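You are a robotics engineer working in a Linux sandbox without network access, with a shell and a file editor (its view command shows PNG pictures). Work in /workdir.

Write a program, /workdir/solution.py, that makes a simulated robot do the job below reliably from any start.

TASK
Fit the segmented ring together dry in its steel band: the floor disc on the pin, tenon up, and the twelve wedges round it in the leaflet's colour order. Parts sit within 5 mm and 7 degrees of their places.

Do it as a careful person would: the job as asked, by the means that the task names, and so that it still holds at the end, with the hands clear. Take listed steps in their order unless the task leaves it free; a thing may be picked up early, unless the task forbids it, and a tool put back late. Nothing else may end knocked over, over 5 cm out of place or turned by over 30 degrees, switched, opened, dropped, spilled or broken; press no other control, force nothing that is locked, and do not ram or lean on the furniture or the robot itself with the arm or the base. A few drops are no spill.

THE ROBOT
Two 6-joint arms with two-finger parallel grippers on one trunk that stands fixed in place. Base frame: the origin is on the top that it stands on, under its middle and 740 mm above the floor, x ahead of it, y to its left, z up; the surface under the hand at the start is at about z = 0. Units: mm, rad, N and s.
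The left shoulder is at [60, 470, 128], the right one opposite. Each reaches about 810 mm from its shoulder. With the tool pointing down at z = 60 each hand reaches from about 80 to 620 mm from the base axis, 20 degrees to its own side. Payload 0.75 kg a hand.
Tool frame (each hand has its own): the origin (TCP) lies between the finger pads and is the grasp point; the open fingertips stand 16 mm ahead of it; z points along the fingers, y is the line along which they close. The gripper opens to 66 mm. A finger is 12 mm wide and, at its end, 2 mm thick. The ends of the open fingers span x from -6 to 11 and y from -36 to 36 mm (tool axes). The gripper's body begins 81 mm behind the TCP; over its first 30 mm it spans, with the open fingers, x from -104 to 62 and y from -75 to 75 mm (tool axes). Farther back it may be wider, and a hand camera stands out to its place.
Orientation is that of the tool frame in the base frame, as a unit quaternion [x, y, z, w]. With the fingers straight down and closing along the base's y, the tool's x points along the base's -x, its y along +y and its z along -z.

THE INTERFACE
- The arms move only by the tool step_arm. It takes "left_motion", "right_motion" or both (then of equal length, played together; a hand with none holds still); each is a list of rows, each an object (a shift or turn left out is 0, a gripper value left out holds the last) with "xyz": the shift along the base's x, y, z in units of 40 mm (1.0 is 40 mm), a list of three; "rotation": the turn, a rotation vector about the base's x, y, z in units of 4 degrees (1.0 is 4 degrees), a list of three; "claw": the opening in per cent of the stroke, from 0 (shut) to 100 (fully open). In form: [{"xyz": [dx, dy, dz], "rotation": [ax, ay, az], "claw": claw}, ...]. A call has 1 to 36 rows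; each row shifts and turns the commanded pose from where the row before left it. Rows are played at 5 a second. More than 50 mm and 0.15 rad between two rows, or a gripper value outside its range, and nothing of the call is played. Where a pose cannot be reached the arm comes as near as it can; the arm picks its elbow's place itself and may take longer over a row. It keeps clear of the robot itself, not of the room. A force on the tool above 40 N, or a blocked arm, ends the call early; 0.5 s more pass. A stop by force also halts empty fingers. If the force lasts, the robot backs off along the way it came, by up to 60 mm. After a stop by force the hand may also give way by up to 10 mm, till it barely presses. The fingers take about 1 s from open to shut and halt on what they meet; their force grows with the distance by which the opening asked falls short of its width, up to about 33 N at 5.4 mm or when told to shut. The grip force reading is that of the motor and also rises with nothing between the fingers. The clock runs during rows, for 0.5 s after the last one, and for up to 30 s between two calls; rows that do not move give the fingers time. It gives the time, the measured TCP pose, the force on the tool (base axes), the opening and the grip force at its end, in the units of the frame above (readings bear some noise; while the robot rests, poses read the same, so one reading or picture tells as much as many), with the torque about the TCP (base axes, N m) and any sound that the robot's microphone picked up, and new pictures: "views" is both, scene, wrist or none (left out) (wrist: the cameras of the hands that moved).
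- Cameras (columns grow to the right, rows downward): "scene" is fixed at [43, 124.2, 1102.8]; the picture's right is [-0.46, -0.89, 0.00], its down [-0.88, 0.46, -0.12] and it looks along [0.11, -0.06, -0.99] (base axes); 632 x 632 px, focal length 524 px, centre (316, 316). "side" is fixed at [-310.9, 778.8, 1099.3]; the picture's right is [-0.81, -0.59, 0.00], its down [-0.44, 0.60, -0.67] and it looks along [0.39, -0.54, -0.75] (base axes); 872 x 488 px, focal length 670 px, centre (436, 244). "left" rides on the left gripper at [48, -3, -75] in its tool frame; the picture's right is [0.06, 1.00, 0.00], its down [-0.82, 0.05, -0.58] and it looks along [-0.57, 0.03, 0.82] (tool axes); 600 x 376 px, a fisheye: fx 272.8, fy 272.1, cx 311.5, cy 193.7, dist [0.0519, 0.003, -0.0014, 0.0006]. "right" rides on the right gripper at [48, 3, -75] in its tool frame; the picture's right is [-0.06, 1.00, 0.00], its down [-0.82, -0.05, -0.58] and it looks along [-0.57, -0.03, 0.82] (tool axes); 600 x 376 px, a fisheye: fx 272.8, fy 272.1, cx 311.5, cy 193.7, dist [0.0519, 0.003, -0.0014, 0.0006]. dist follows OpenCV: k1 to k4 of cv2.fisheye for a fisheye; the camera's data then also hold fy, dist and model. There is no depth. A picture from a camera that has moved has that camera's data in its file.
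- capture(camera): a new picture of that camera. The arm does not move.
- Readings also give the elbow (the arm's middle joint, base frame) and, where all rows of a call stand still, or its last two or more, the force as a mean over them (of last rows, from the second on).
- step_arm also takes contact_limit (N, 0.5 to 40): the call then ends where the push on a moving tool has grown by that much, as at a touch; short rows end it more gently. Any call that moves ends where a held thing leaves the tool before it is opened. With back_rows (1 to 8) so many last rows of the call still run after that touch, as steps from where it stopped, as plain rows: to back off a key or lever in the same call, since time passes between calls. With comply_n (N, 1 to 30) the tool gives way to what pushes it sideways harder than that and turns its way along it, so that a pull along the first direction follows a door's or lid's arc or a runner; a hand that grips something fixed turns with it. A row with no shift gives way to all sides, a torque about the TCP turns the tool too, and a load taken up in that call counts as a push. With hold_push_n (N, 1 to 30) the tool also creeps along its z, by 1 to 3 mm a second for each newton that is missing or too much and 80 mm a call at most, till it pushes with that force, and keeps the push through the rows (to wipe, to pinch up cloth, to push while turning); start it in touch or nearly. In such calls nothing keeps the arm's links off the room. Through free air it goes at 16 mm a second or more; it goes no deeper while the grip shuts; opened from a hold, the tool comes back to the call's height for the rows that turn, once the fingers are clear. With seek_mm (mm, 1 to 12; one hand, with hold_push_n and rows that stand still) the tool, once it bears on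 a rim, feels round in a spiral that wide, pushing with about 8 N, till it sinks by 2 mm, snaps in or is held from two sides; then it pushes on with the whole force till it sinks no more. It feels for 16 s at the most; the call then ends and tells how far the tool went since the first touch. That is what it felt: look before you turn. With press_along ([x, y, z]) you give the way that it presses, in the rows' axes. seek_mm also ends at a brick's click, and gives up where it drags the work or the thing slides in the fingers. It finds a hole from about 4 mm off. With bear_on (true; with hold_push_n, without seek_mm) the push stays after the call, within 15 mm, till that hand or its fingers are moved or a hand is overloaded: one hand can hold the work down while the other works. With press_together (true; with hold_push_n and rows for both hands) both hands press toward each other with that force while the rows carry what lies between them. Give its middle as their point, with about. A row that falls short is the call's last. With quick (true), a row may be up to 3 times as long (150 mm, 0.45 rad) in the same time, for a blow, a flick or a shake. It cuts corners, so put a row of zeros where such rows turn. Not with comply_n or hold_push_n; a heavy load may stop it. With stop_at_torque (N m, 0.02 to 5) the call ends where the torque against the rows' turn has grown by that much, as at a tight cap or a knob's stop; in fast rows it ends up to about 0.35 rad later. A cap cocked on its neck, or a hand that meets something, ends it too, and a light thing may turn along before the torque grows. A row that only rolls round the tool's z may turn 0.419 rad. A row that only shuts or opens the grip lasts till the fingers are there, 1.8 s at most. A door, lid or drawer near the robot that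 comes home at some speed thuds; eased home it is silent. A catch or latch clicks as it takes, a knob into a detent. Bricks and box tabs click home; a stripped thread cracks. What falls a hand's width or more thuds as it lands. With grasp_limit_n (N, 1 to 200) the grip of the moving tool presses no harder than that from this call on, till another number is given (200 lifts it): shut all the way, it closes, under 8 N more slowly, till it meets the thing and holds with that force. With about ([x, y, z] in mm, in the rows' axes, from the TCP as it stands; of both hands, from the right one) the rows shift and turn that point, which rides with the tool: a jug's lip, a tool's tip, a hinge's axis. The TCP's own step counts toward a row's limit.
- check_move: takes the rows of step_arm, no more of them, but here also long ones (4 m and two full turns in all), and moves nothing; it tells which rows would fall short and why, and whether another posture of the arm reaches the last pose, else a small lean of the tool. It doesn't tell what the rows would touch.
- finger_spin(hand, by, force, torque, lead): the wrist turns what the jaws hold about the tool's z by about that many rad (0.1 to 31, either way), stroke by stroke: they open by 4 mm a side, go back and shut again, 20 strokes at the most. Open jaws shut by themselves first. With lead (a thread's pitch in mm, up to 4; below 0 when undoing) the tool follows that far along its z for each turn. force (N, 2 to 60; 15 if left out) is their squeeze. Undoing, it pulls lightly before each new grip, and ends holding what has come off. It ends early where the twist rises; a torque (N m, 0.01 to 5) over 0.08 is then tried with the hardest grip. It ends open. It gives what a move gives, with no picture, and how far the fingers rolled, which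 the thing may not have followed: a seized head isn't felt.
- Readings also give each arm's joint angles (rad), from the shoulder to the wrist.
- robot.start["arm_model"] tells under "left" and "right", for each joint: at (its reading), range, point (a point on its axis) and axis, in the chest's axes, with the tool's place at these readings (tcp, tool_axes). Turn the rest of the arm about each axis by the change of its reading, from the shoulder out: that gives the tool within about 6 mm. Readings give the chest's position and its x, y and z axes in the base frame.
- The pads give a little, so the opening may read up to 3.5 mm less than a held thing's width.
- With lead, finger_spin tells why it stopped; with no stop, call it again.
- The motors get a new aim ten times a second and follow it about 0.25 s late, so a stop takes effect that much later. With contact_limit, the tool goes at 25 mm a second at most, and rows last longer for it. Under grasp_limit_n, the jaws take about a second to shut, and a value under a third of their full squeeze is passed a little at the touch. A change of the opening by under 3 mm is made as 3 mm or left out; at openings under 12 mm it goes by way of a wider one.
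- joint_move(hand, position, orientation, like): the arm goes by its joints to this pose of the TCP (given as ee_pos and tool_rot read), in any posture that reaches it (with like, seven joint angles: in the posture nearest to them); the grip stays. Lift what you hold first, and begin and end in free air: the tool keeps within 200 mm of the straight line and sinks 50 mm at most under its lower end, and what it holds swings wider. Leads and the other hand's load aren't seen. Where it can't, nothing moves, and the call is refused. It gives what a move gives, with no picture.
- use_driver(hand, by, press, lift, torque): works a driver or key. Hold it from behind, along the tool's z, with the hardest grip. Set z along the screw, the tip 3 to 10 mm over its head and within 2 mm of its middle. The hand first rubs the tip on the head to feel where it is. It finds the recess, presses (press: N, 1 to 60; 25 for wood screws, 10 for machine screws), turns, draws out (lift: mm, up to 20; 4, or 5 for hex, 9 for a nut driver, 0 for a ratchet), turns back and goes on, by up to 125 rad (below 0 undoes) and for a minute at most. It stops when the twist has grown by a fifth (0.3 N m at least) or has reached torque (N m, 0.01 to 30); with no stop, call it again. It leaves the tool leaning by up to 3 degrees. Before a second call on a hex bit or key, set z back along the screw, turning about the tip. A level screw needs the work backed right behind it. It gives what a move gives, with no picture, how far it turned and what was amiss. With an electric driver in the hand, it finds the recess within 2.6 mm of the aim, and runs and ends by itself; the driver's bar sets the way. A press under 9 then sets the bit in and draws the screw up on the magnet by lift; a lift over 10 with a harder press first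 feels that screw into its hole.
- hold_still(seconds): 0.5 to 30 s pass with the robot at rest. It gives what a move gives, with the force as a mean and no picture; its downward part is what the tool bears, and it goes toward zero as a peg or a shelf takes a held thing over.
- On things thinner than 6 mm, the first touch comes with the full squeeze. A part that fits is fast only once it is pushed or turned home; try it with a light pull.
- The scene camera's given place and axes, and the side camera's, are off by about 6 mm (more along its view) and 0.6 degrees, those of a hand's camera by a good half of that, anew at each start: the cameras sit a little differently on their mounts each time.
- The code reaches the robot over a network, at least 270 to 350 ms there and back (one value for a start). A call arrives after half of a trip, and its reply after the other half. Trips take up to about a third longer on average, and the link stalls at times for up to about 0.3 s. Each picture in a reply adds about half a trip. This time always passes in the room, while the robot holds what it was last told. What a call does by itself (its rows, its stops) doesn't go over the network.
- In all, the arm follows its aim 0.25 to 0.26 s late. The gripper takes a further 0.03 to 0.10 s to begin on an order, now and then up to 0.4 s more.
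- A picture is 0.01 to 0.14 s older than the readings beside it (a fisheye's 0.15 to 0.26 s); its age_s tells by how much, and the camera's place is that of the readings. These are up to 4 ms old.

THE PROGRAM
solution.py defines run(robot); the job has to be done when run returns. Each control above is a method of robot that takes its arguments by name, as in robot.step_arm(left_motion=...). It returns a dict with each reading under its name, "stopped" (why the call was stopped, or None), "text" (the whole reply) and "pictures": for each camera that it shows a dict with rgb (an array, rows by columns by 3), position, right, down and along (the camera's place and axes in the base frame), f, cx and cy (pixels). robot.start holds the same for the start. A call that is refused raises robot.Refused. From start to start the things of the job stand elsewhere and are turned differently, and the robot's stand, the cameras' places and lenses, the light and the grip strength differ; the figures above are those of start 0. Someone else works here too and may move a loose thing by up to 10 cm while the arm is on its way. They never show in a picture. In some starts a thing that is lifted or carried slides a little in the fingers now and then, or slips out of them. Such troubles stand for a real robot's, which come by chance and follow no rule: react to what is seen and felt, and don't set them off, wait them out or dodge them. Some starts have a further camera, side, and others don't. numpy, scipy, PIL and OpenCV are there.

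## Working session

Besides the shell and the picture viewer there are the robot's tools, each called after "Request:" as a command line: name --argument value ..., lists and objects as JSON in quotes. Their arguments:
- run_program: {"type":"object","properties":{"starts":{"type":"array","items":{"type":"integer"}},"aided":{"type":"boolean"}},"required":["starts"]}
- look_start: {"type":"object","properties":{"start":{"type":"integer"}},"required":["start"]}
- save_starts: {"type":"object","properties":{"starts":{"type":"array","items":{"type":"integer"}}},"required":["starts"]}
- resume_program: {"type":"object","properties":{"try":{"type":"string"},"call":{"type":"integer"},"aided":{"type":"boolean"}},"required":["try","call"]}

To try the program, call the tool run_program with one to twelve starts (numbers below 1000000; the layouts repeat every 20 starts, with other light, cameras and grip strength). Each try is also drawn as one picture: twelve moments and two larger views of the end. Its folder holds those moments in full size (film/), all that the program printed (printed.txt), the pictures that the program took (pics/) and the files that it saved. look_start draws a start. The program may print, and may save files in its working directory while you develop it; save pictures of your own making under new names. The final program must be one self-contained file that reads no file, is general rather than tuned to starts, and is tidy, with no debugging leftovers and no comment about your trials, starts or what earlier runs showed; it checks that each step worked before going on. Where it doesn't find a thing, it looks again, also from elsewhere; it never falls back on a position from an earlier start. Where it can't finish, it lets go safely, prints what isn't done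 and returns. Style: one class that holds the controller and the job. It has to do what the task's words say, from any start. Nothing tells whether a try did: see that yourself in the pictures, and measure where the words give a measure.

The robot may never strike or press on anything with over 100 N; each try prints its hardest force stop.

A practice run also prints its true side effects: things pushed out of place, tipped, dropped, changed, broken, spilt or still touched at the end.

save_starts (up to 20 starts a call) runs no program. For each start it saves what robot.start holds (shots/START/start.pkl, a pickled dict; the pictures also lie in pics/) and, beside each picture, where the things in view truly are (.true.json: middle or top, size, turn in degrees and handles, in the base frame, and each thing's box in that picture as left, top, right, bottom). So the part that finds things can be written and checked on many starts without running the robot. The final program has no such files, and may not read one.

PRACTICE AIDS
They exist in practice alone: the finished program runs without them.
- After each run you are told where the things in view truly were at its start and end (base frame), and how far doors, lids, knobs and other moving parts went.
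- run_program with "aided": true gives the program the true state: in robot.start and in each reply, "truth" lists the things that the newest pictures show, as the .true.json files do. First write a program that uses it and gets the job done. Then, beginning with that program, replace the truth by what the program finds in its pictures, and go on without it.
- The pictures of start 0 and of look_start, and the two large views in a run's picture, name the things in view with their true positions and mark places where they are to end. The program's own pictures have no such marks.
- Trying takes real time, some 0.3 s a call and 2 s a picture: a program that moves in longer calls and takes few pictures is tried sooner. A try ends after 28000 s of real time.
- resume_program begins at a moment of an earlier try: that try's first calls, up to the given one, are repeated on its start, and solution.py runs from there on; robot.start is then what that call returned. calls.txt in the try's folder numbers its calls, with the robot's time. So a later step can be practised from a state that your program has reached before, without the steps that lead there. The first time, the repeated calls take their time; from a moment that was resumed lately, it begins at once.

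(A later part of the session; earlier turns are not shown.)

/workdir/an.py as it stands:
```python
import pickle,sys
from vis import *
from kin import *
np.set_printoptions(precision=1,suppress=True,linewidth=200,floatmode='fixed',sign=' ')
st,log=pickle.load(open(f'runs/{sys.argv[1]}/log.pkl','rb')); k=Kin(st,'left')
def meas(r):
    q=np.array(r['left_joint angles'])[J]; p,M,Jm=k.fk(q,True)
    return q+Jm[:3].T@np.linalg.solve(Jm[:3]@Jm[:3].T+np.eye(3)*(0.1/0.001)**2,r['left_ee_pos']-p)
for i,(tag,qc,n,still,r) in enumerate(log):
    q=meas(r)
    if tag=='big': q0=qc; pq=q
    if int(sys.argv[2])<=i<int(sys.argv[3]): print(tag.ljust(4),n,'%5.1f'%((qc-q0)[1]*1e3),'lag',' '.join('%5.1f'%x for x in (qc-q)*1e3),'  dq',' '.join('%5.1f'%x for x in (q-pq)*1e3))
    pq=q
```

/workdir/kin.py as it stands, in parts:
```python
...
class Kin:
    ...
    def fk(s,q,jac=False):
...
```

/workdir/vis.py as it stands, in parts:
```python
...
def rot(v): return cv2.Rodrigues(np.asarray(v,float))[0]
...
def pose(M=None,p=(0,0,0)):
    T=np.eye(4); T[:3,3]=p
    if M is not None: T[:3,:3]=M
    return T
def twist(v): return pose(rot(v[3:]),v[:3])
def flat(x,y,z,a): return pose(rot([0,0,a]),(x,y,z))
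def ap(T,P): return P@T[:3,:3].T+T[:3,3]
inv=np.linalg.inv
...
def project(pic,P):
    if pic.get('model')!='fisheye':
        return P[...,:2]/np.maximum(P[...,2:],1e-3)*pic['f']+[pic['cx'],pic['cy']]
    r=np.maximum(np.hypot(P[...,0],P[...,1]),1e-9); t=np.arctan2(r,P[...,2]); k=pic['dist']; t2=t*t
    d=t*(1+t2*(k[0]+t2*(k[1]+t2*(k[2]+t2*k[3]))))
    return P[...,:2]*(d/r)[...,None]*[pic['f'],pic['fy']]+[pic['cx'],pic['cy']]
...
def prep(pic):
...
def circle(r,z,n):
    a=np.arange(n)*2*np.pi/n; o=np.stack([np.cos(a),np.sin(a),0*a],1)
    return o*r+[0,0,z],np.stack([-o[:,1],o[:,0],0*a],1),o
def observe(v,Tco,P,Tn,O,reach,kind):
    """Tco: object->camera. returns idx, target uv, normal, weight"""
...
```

Request:
run_program --starts '[4,12]'

```text
start 4: the program ran to its end; ended at 230 s after 187 calls; force stops 0; side effects: none; picture: runs/007_start4/film.png
truly, at the start (base frame, mm): walnut floor disc middle [510.0, 340.0, 12.0], turned -53.0 degrees; maple wedge middle [370.0, -233.0, 12.0], turned -18.0 degrees; padauk wedge middle [239.0, -186.0, 12.0], turned -56.0 degrees; walnut wedge middle [273.0, -108.0, 12.0], turned -108.0 degrees; maple wedge middle [448.0, -87.0, 12.0], turned -157.0 degrees; padauk wedge middle [507.0, 45.0, 12.0], turned 95.0 degrees; walnut wedge middle [346.0, -100.0, 12.0], turned -30.0 degrees; maple wedge middle [439.0, -320.0, 12.0], turned -94.0 degrees; maple wedge middle [273.0, -255.0, 12.0], turned -15.0 degrees; walnut wedge middle [97.0, 244.0, 12.0], turned -115.0 degrees; maple wedge middle [232.0, 236.0, 12.0], turned 9.0 degrees; maple wedge middle [163.0, 20.0, 12.0], turned 64.0 degrees; padauk wedge middle [308.0, 261.0, 12.0], turned -14.0 degrees; leaflet middle [651.0, 3.0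, 133.0], turned -90.0 degrees; small plywood quarter middle [396.0, 600.0, 6.0], turned -90.0 degrees; small plywood quarter middle [291.0, 600.0, 6.0], turned -90.0 degrees
truly, at the end (base frame, mm): walnut floor disc middle [510.0, 340.0, 12.0], turned -53.0 degrees; maple wedge middle [370.0, -233.0, 12.0], turned -18.0 degrees; padauk wedge middle [239.0, -186.0, 12.0], turned -56.0 degrees; walnut wedge middle [273.0, -108.0, 12.0], turned -108.0 degrees; maple wedge middle [448.0, -87.0, 12.0], turned -157.0 degrees; padauk wedge middle [507.0, 45.0, 12.0], turned 95.0 degrees; walnut wedge middle [346.0, -100.0, 12.0], turned -30.0 degrees; maple wedge middle [439.0, -320.0, 12.0], turned -94.0 degrees; maple wedge middle [273.0, -255.0, 12.0], turned -15.0 degrees; walnut wedge middle [97.0, 244.0, 12.0], turned -115.0 degrees; maple wedge middle [232.0, 236.0, 12.0], turned 9.0 degrees; maple wedge middle [163.0, 20.0, 12.0], turned 64.0 degrees; padauk wedge middle [308.0, 261.0, 12.0], turned -14.0 degrees; small plywood quarter middle [291.0, 600.0, 6.0], turned -90.0 degrees; small plywood quarter middle [396.0, 600.0, 6.0], turned -90.0 degrees; t-nut board middle [338.0, -665.0, 9.0], turned -90.0 degrees
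............................................................................................................................................................................................................................................................................................................................................................................................................................................................................................................................................................................................................................................................................................................................................................................................................................................................................................................................................................................................................................................................................................................................................................................................................................................................................................................................................................................................................................................................................................................................................................

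start 12: the program ran to its end; ended at 234 s after 187 calls; force stops 0; side effects: none; picture: runs/007_start12/film.png
truly, at the start (base frame, mm): walnut floor disc middle [353.0, 333.0, 12.0], turned -101.0 degrees; maple wedge middle [116.0, -198.0, 12.0], turned 165.0 degrees; padauk wedge middle [280.0, -94.0, 12.0], turned -74.0 degrees; walnut wedge middle [157.0, -137.0, 12.0], turned 156.0 degrees; maple wedge middle [518.0, -313.0, 12.0], turned 85.0 degrees; padauk wedge middle [324.0, -185.0, 12.0], turned 83.0 degrees; walnut wedge middle [412.0, -211.0, 12.0], turned -137.0 degrees; maple wedge middle [365.0, -91.0, 12.0], turned 7.0 degrees; maple wedge middle [319.0, -332.0, 12.0], turned -141.0 degrees; walnut wedge middle [475.0, -30.0, 12.0], turned 82.0 degrees; maple wedge middle [456.0, 201.0, 12.0], turned -142.0 degrees; maple wedge middle [108.0, 166.0, 12.0], turned -90.0 degrees; padauk wedge middle [183.0, 123.0, 12.0], turned -67.0 degrees; leaflet middle [627.0, 2.0, 133.0], turned -89.0 degrees
truly, at the end (base frame, mm): walnut floor disc middle [353.0, 333.0, 12.0], turned -101.0 degrees; maple wedge middle [116.0, -198.0, 12.0], turned 165.0 degrees; padauk wedge middle [280.0, -94.0, 12.0], turned -74.0 degrees; walnut wedge middle [157.0, -137.0, 12.0], turned 156.0 degrees; maple wedge middle [518.0, -313.0, 12.0], turned 85.0 degrees; padauk wedge middle [324.0, -185.0, 12.0], turned 83.0 degrees; walnut wedge middle [412.0, -211.0, 12.0], turned -137.0 degrees; maple wedge middle [365.0, -91.0, 12.0], turned 7.0 degrees; maple wedge middle [319.0, -332.0, 12.0], turned -141.0 degrees; walnut wedge middle [475.0, -30.0, 12.0], turned 82.0 degrees; maple wedge middle [456.0, 201.0, 12.0], turned -142.0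 degrees; maple wedge middle [108.0, 166.0, 12.0], turned -90.0 degrees; padauk wedge middle [183.0, 123.0, 12.0], turned -67.0 degrees; small plywood quarter middle [291.0, 600.0, 6.0], turned -90.0 degrees; t-nut board middle [338.0, -665.0, 9.0], turned -90.0 degrees; small plywood quarter middle [396.0, 600.0, 6.0], turned -90.0 degrees
............................................................................................................................................................................................................................................................................................................................................................................................................................................................................................................................................................................................................................................................................................................................................................................................................................................................................................................................................................................................................................................................................................................................................................................................................................................................................................................................................................................................................................................................................................................................................................
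```

```bash
cd /workdir; python3 an.py 007_start4 0 49
```

```text
big  20   0.0 lag  -2.1   3.7  -8.5   3.2  -7.7  -2.0   dq   0.0   0.0   0.0   0.0   0.0   0.0
sq   1  33.0 lag  -3.3  10.0  -4.6  17.0   7.8  -4.0   dq  16.2  26.7  29.2   7.2   5.5  23.0
rest 1  33.0 lag  -3.1   9.3  -6.2  17.0   7.7  -4.0   dq  -0.1   0.6   1.6  -0.0   0.1   0.0
sq   2 -33.0 lag  -4.3 -25.8  -7.1   7.5  -7.9 -11.0   dq -28.9 -30.8 -65.1 -32.5 -26.4 -35.0
rest 1 -33.0 lag  -4.0 -24.8  -5.3   7.7  -8.5 -11.0   dq  -0.3  -1.0  -1.8  -0.1   0.6   0.0
sq   2  33.0 lag  -2.4   9.3  -4.4  14.5   6.7  -2.0   dq  28.4  31.8  65.2  35.2  26.8  33.0
rest 1  33.0 lag  -2.5   8.9  -6.0  14.4   6.6  -2.0   dq   0.1   0.5   1.5   0.1   0.2   0.0
sq   3 -33.0 lag  -4.3 -16.8 -21.3   5.5   0.9  -9.0   dq -28.2 -40.3 -50.6 -33.1 -36.3 -35.0
rest 1 -33.0 lag  -4.2 -16.2 -20.4   5.6   0.8  -9.0   dq  -0.1  -0.5  -1.0  -0.0   0.1   0.0
sq   3  33.0 lag  -0.3   7.8  -1.2  12.5   0.9  -7.0   dq  26.1  42.0  46.8  35.0  41.9  40.0
rest 1  33.0 lag  -0.6   7.2  -2.7  12.4   0.6  -7.0   dq   0.3   0.5   1.5   0.1   0.3   0.0
sq   2 -33.0 lag  -4.8 -17.7 -21.2   4.1   1.9 -11.0   dq -25.8 -41.1 -47.5 -33.7 -43.3 -38.0
rest 1 -33.0 lag  -4.5 -17.4 -20.4   4.3   2.4 -11.0   dq  -0.3  -0.3  -0.9  -0.1  -0.5  -0.0
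ramp 1 -29.7 lag  -3.9 -13.0 -16.9  10.0   6.1 -10.9   dq   1.0  -1.1  -0.1  -3.6  -1.6   2.0
ramp 1 -26.4 lag  -2.4  -9.3 -13.3  12.1   8.3  -8.8   dq  -0.0  -0.4  -0.4  -0.0  -0.1  -0.0
ramp 1 -23.1 lag  -0.6  -6.1  -9.9  12.3   7.4  -6.7   dq  -0.3   0.1  -0.1   1.9   3.0  -0.0
ramp 1 -19.8 lag  -0.9  -2.9 -12.5  12.1   8.8  -5.6   dq   1.8   0.1   5.9   2.3   0.6   1.0
ramp 1 -16.5 lag  -0.3   1.4 -10.8  10.8   0.8  -3.5   dq   0.8  -0.9   1.6   3.3  10.1  -0.0
ramp 1 -13.2 lag  -1.8   4.2  -8.7  13.3   4.7  -1.4   dq   3.0   0.5   1.3  -0.4  -1.8  -0.0
ramp 1  -9.9 lag  -1.8   7.3  -6.2  12.8   5.3  -8.3   dq   1.5   0.1   0.8   2.6   1.5   9.0
ramp 1  -6.6 lag  -4.2  10.1  -8.0  15.4   6.7 -10.2   dq   3.9   0.6   5.1  -0.4   0.7   4.0
ramp 1  -3.3 lag  -2.8   7.4  -6.6  12.4   5.3  -8.1   dq   0.1   5.9   1.9   5.0   3.5  -0.0
ramp 1   0.0 lag  -1.0  10.2  -8.4  12.7   7.5  -6.0   dq  -0.3   0.5   5.1   1.9  -0.1   0.0
ramp 1   3.3 lag  -0.3   6.8  -6.2   9.4   3.2  -3.9   dq   0.8   6.8   1.1   5.3   6.5  -0.0
ramp 1   6.6 lag  -1.2   9.4  -4.5  12.2   3.3  -2.8   dq   2.4   0.7   1.5  -0.7   2.0   1.0
ramp 1   9.9 lag  -2.1   8.9  -5.4  13.7   6.0  -4.7   dq   2.4   3.7   4.2   0.6  -0.7   4.0
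ramp 1  13.2 lag  -0.3   8.0  -5.4  10.9   3.5  -2.6   dq  -0.3   4.2   3.4   4.9   4.6   0.0
ramp 1  16.5 lag  -1.1   9.0  -5.3  12.9   6.4  -2.5   dq   2.3   2.3   3.1   0.1  -0.8   2.0
ramp 1  19.8 lag   0.3  10.8  -5.9   9.9   4.6  -5.4   dq   0.1   1.5   3.9   5.0   3.9   5.0
ramp 1  23.1 lag  -2.1  10.4  -8.7  12.1   7.7  -8.3   dq   3.8   3.7   6.1  -0.1  -1.0   5.0
ramp 1  26.4 lag  -1.8  10.7  -6.6  14.1   8.4  -8.2   dq   1.2   3.0   1.2   0.1   1.3   2.0
ramp 1  29.7 lag  -0.7  10.0  -8.0  12.0   5.9  -6.1   dq   0.5   4.0   4.7   4.2   4.6  -0.0
ramp 1  29.7 lag  -0.9   9.8  -8.5  11.9   5.7  -6.1   dq   0.2   0.2   0.4   0.1   0.2   0.0
ramp 1  26.4 lag  -1.7   5.0 -11.7   8.2   2.4  -8.2   dq  -0.7   1.4  -0.0   1.7   1.2   0.0
ramp 1  23.1 lag  -3.2   1.6 -14.5   8.1   0.7 -10.3   dq  -0.0   0.1  -0.6  -2.0  -0.5  -0.0
ramp 1  19.8 lag  -3.6  -2.2 -14.1   6.4  -2.3 -10.4   dq  -1.0   0.5  -3.7  -0.4   0.9  -2.0
ramp 1  16.5 lag  -4.7  -5.3 -13.0   8.1  -2.5  -7.5   dq  -0.4  -0.2  -4.3  -3.8  -1.9  -5.0
ramp 1  13.2 lag  -6.1  -8.1 -12.0   9.0  -3.1  -9.6   dq  -0.0  -0.4  -4.4  -3.0  -1.5   0.0
ramp 1   9.9 lag  -4.7 -11.3 -14.5   8.5  -0.4  -9.7   dq  -3.0  -0.1  -0.8  -1.6  -4.8  -2.0
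ramp 1   6.6 lag  -4.7 -14.8 -15.2   7.0  -2.0  -9.8   dq  -1.5   0.1  -2.5  -0.6  -0.4  -2.0
ramp 1   3.3 lag  -6.0 -17.8 -14.9   7.9  -2.5 -11.9   dq  -0.1  -0.3  -3.7  -3.0  -1.6   0.0
ramp 1   0.0 lag  -5.0 -17.5 -18.4   5.6   2.4 -14.0   dq  -2.5  -3.6   0.2   0.2  -7.0  -0.0
ramp 1  -3.3 lag  -6.9 -19.9 -11.9   8.4  -0.3  -9.1   dq   0.3  -0.9  -9.8  -4.9   0.6  -7.0
ramp 1  -6.6 lag  -5.8 -18.9 -13.1  10.5  -1.9 -10.2   dq  -2.6  -4.3  -2.1  -4.2  -0.4  -1.0
ramp 1  -9.9 lag  -7.6 -18.4 -13.6   8.3   3.2 -12.3   dq   0.3  -3.8  -2.7   0.1  -7.2  -0.0
ramp 1 -13.2 lag  -7.6 -20.3 -14.7  11.0   0.8 -12.4   dq  -1.5  -1.4  -2.3  -4.8   0.3  -2.0
ramp 1 -16.5 lag  -7.4 -16.9 -17.1   8.8   6.4 -12.5   dq  -1.6  -6.7  -0.8   0.1  -7.7  -2.0
ramp 1 -19.8 lag  -8.1 -19.2 -15.7  11.0   1.7 -12.6   dq  -0.8  -0.9  -4.7  -4.3   2.6  -2.0
rnd  1  29.7 lag  -0.4   9.4 -17.9  12.6   5.9  -5.2   dq   1.6  20.8  -1.5  29.9   0.5   2.0
```

```bash
cd /workdir; cat >> vis.py <<'E'
def fit(v,Tco,parts,cov,reaches):
    """parts(eye)->[(P,T,O,kind)], pose of object in camera; cov prior in object frame"""
    T0=Tco.copy(); W=inv(cov); x=np.zeros(6)
    for reach in reaches:
        T=T0@twist(x); P=[];U=[];N=[];Wt=[];tot=0
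        for E,kind in parts(inv(T)[:3,3]):
            if not len(E[0]): continue
            i,uv,n,w=observe(v,T,*E,reach,kind); P.append(E[0][i]);U.append(uv);N.append(n);Wt.append(w)
        P,U,N,Wt=map(np.concatenate,(P,U,N,Wt))
        for k in range(4):
            f=lambda y:((project(v,ap(T0@twist(y),P))-U)*N).sum(1)
            r=f(x); e=np.array([1e-2]*3+[1e-4]*3)
            Jm=np.array([(f(x+np.eye(6)[j]*e[j])-r)/e[j] for j in range(6)]).T
            sc=max(reach/(3+k),0.5); w=Wt/(1+(r/sc)**2)**2/(2*sc)**2
            H=Jm.T@(Jm*w[:,None])+W
            x=x-np.linalg.solve(H,Jm.T@(w*r)+W@x)
    return T0@twist(x),inv(H),r
E
cat > an2.py <<'E'
import pickle,sys
from vis import *
from kin import *
from scipy.optimize import least_squares
np.set_printoptions(precision=2,suppress=True,linewidth=200)
for run,c in (('007_start4',(357,73)),('007_start12',(360,70))):
    st,log=pickle.load(open(f'runs/{run}/log.pkl','rb')); k=Kin(st,'left')
    def meas(r):
        q=np.array(r['left_joint angles'])[J]; p,M,Jm=k.fk(q,True)
        return q+Jm[:3].T@np.linalg.solve(Jm[:3]@Jm[:3].T+np.eye(3)*(0.1/0.001)**2,r['left_ee_pos']-p)
    for b in range(3):
        L=log[1+62*b-1:62*b+62] if 0 else log[62*b:62*b+62]
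        Q=np.array([meas(l[4]) for l in L]); A=np.array([l[1] for l in L]); Jm=k.fk(Q[0],True)[2][:3]
        def pred(x): return np.clip(Q[:-1],A[1:]-x[:6]-abs(x[6:]),A[1:]-x[:6]+abs(x[6:]))-Q[1:]
        s=least_squares(lambda x:pred(x).ravel()*1e3,np.r_[(A-Q).mean(0),[.003]*6],x_scale=1e-3); E=pred(s.x); tags=np.array([l[0] for l in L[1:]])
        print(run,b,'bias',s.x[:6]*1e3,'d',abs(s.x[6:])*1e3)
        for t in ('ramp','rnd'): print('    ',t,E[tags==t].std(0)*1e3,(E[tags==t]@Jm.T).std(0))
    D=[]
    for tag,qc,n,still,r in log[:62]:
        if tag=='rnd':
            v=prep(r['pictures']['left']); Tp=flat(*c,0,0)
            T,cov,res=fit(v,inv(v['T'])@Tp,lambda e:[(circle(101.8,26,180),'ridge'),(circle(118,17.5,180),'plate')],np.diag([15,15,10,.05,.05,1e-4])**2,(40,25,12,6,3,3))
            C=Tp@inv(T); q=np.array(r['left_joint angles'])[J]
            X=pose(rot(np.radians([-28.07,-26.42,83.6])),[48,-3,-74.5])
            Te=pose(R.from_quat(r['left_tool_rot']).as_matrix(),r['left_ee_pos'])
            ref=np.array([0,0,26.])
            D.append([ap(inv(C),ap(Tp,ref))]+[M for M in (v['T'],Te@X,pose(*k.fk(q)[::-1])@X,pose(*k.fk(meas(r))[::-1])@X)])
    for j,name in enumerate(('cam','ee','joints','fused')):
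        f=lambda x:np.array([ap(d[1+j]@twist(np.r_[0,0,0,x[3:]]),d[0])-x[:3] for d in D])
        s=least_squares(lambda x:f(x).ravel(),np.r_[c,26,0,0,0.]); print(name,f(s.x).std(0))
E
python3 an2.py
```

```text
007_start4 0 bias [ -3.48  -5.01 -10.96  10.1    2.4   -7.36] d [ 2.14 14.2   5.31  2.8   3.2   2.9 ]
     ramp [1.08 0.99 2.06 1.67 2.3  1.8 ] [0.43 0.58 0.64]
     rnd [1.09 1.62 2.12 2.07 2.81 3.04] [0.59 0.61 0.71]
007_start4 1 bias [ -3.11  -8.65 -16.01   9.23   6.64  -3.84] d [ 1.9  15.89  2.23  2.94  3.36  3.02]
     ramp [0.87 1.78 3.87 1.78 3.57 1.67] [0.55 0.69 1.46]
     rnd [2.04 2.44 4.31 1.78 3.13 2.67] [0.95 0.91 0.81]
007_start4 2 bias [-3.71  4.8  -6.51  8.59 -2.63 -9.6 ] d [1.88 9.91 5.59 2.01 2.97 1.93]
     ramp [1.12 1.33 1.6  1.51 1.49 2.16] [0.39 0.4  0.43]
     rnd [1.1  2.06 1.43 2.   2.17 2.58] [0.4  0.4  0.72]
cam [0.13 0.2  0.23]
ee [0.09 0.15 0.17]
joints [0.32 0.24 0.37]
fused [0.12 0.15 0.2 ]
007_start12 0 bias [ -2.98   0.94 -13.51   4.94   6.22  -5.12] d [ 2.38 14.46  4.83  2.87  2.68  3.15]
     ramp [1.13 1.44 2.62 1.3  2.29 2.16] [0.64 0.53 0.62]
     rnd [1.29 2.31 3.01 2.7  2.8  3.26] [0.64 0.69 1.48]
007_start12 1 bias [ -1.37  -3.43 -17.95   4.59  11.02  -2.25] d [ 1.94 18.63  4.71  2.34  4.33  3.22]
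     ramp [1.02 1.17 3.78 1.63 3.04 2.3 ] [0.67 0.68 1.46]
     rnd [2.15 1.93 5.27 1.99 2.84 2.54] [1.2  0.87 1.66]
007_start12 2 bias [-1.66 12.01 -5.44  3.65 -4.83 -3.32] d [ 1.99 10.47  5.97  2.24  3.44  1.89]
     ramp [1.65 1.   1.56 2.01 1.99 2.61] [0.59 0.51 0.4 ]
     rnd [1.45 2.91 2.52 2.16 2.92 2.87] [0.61 0.67 1.08]
cam [0.11 0.2  0.14]
ee [0.08 0.12 0.16]
joints [0.28 0.35 0.34]
fused [0.09 0.13 0.14]
```

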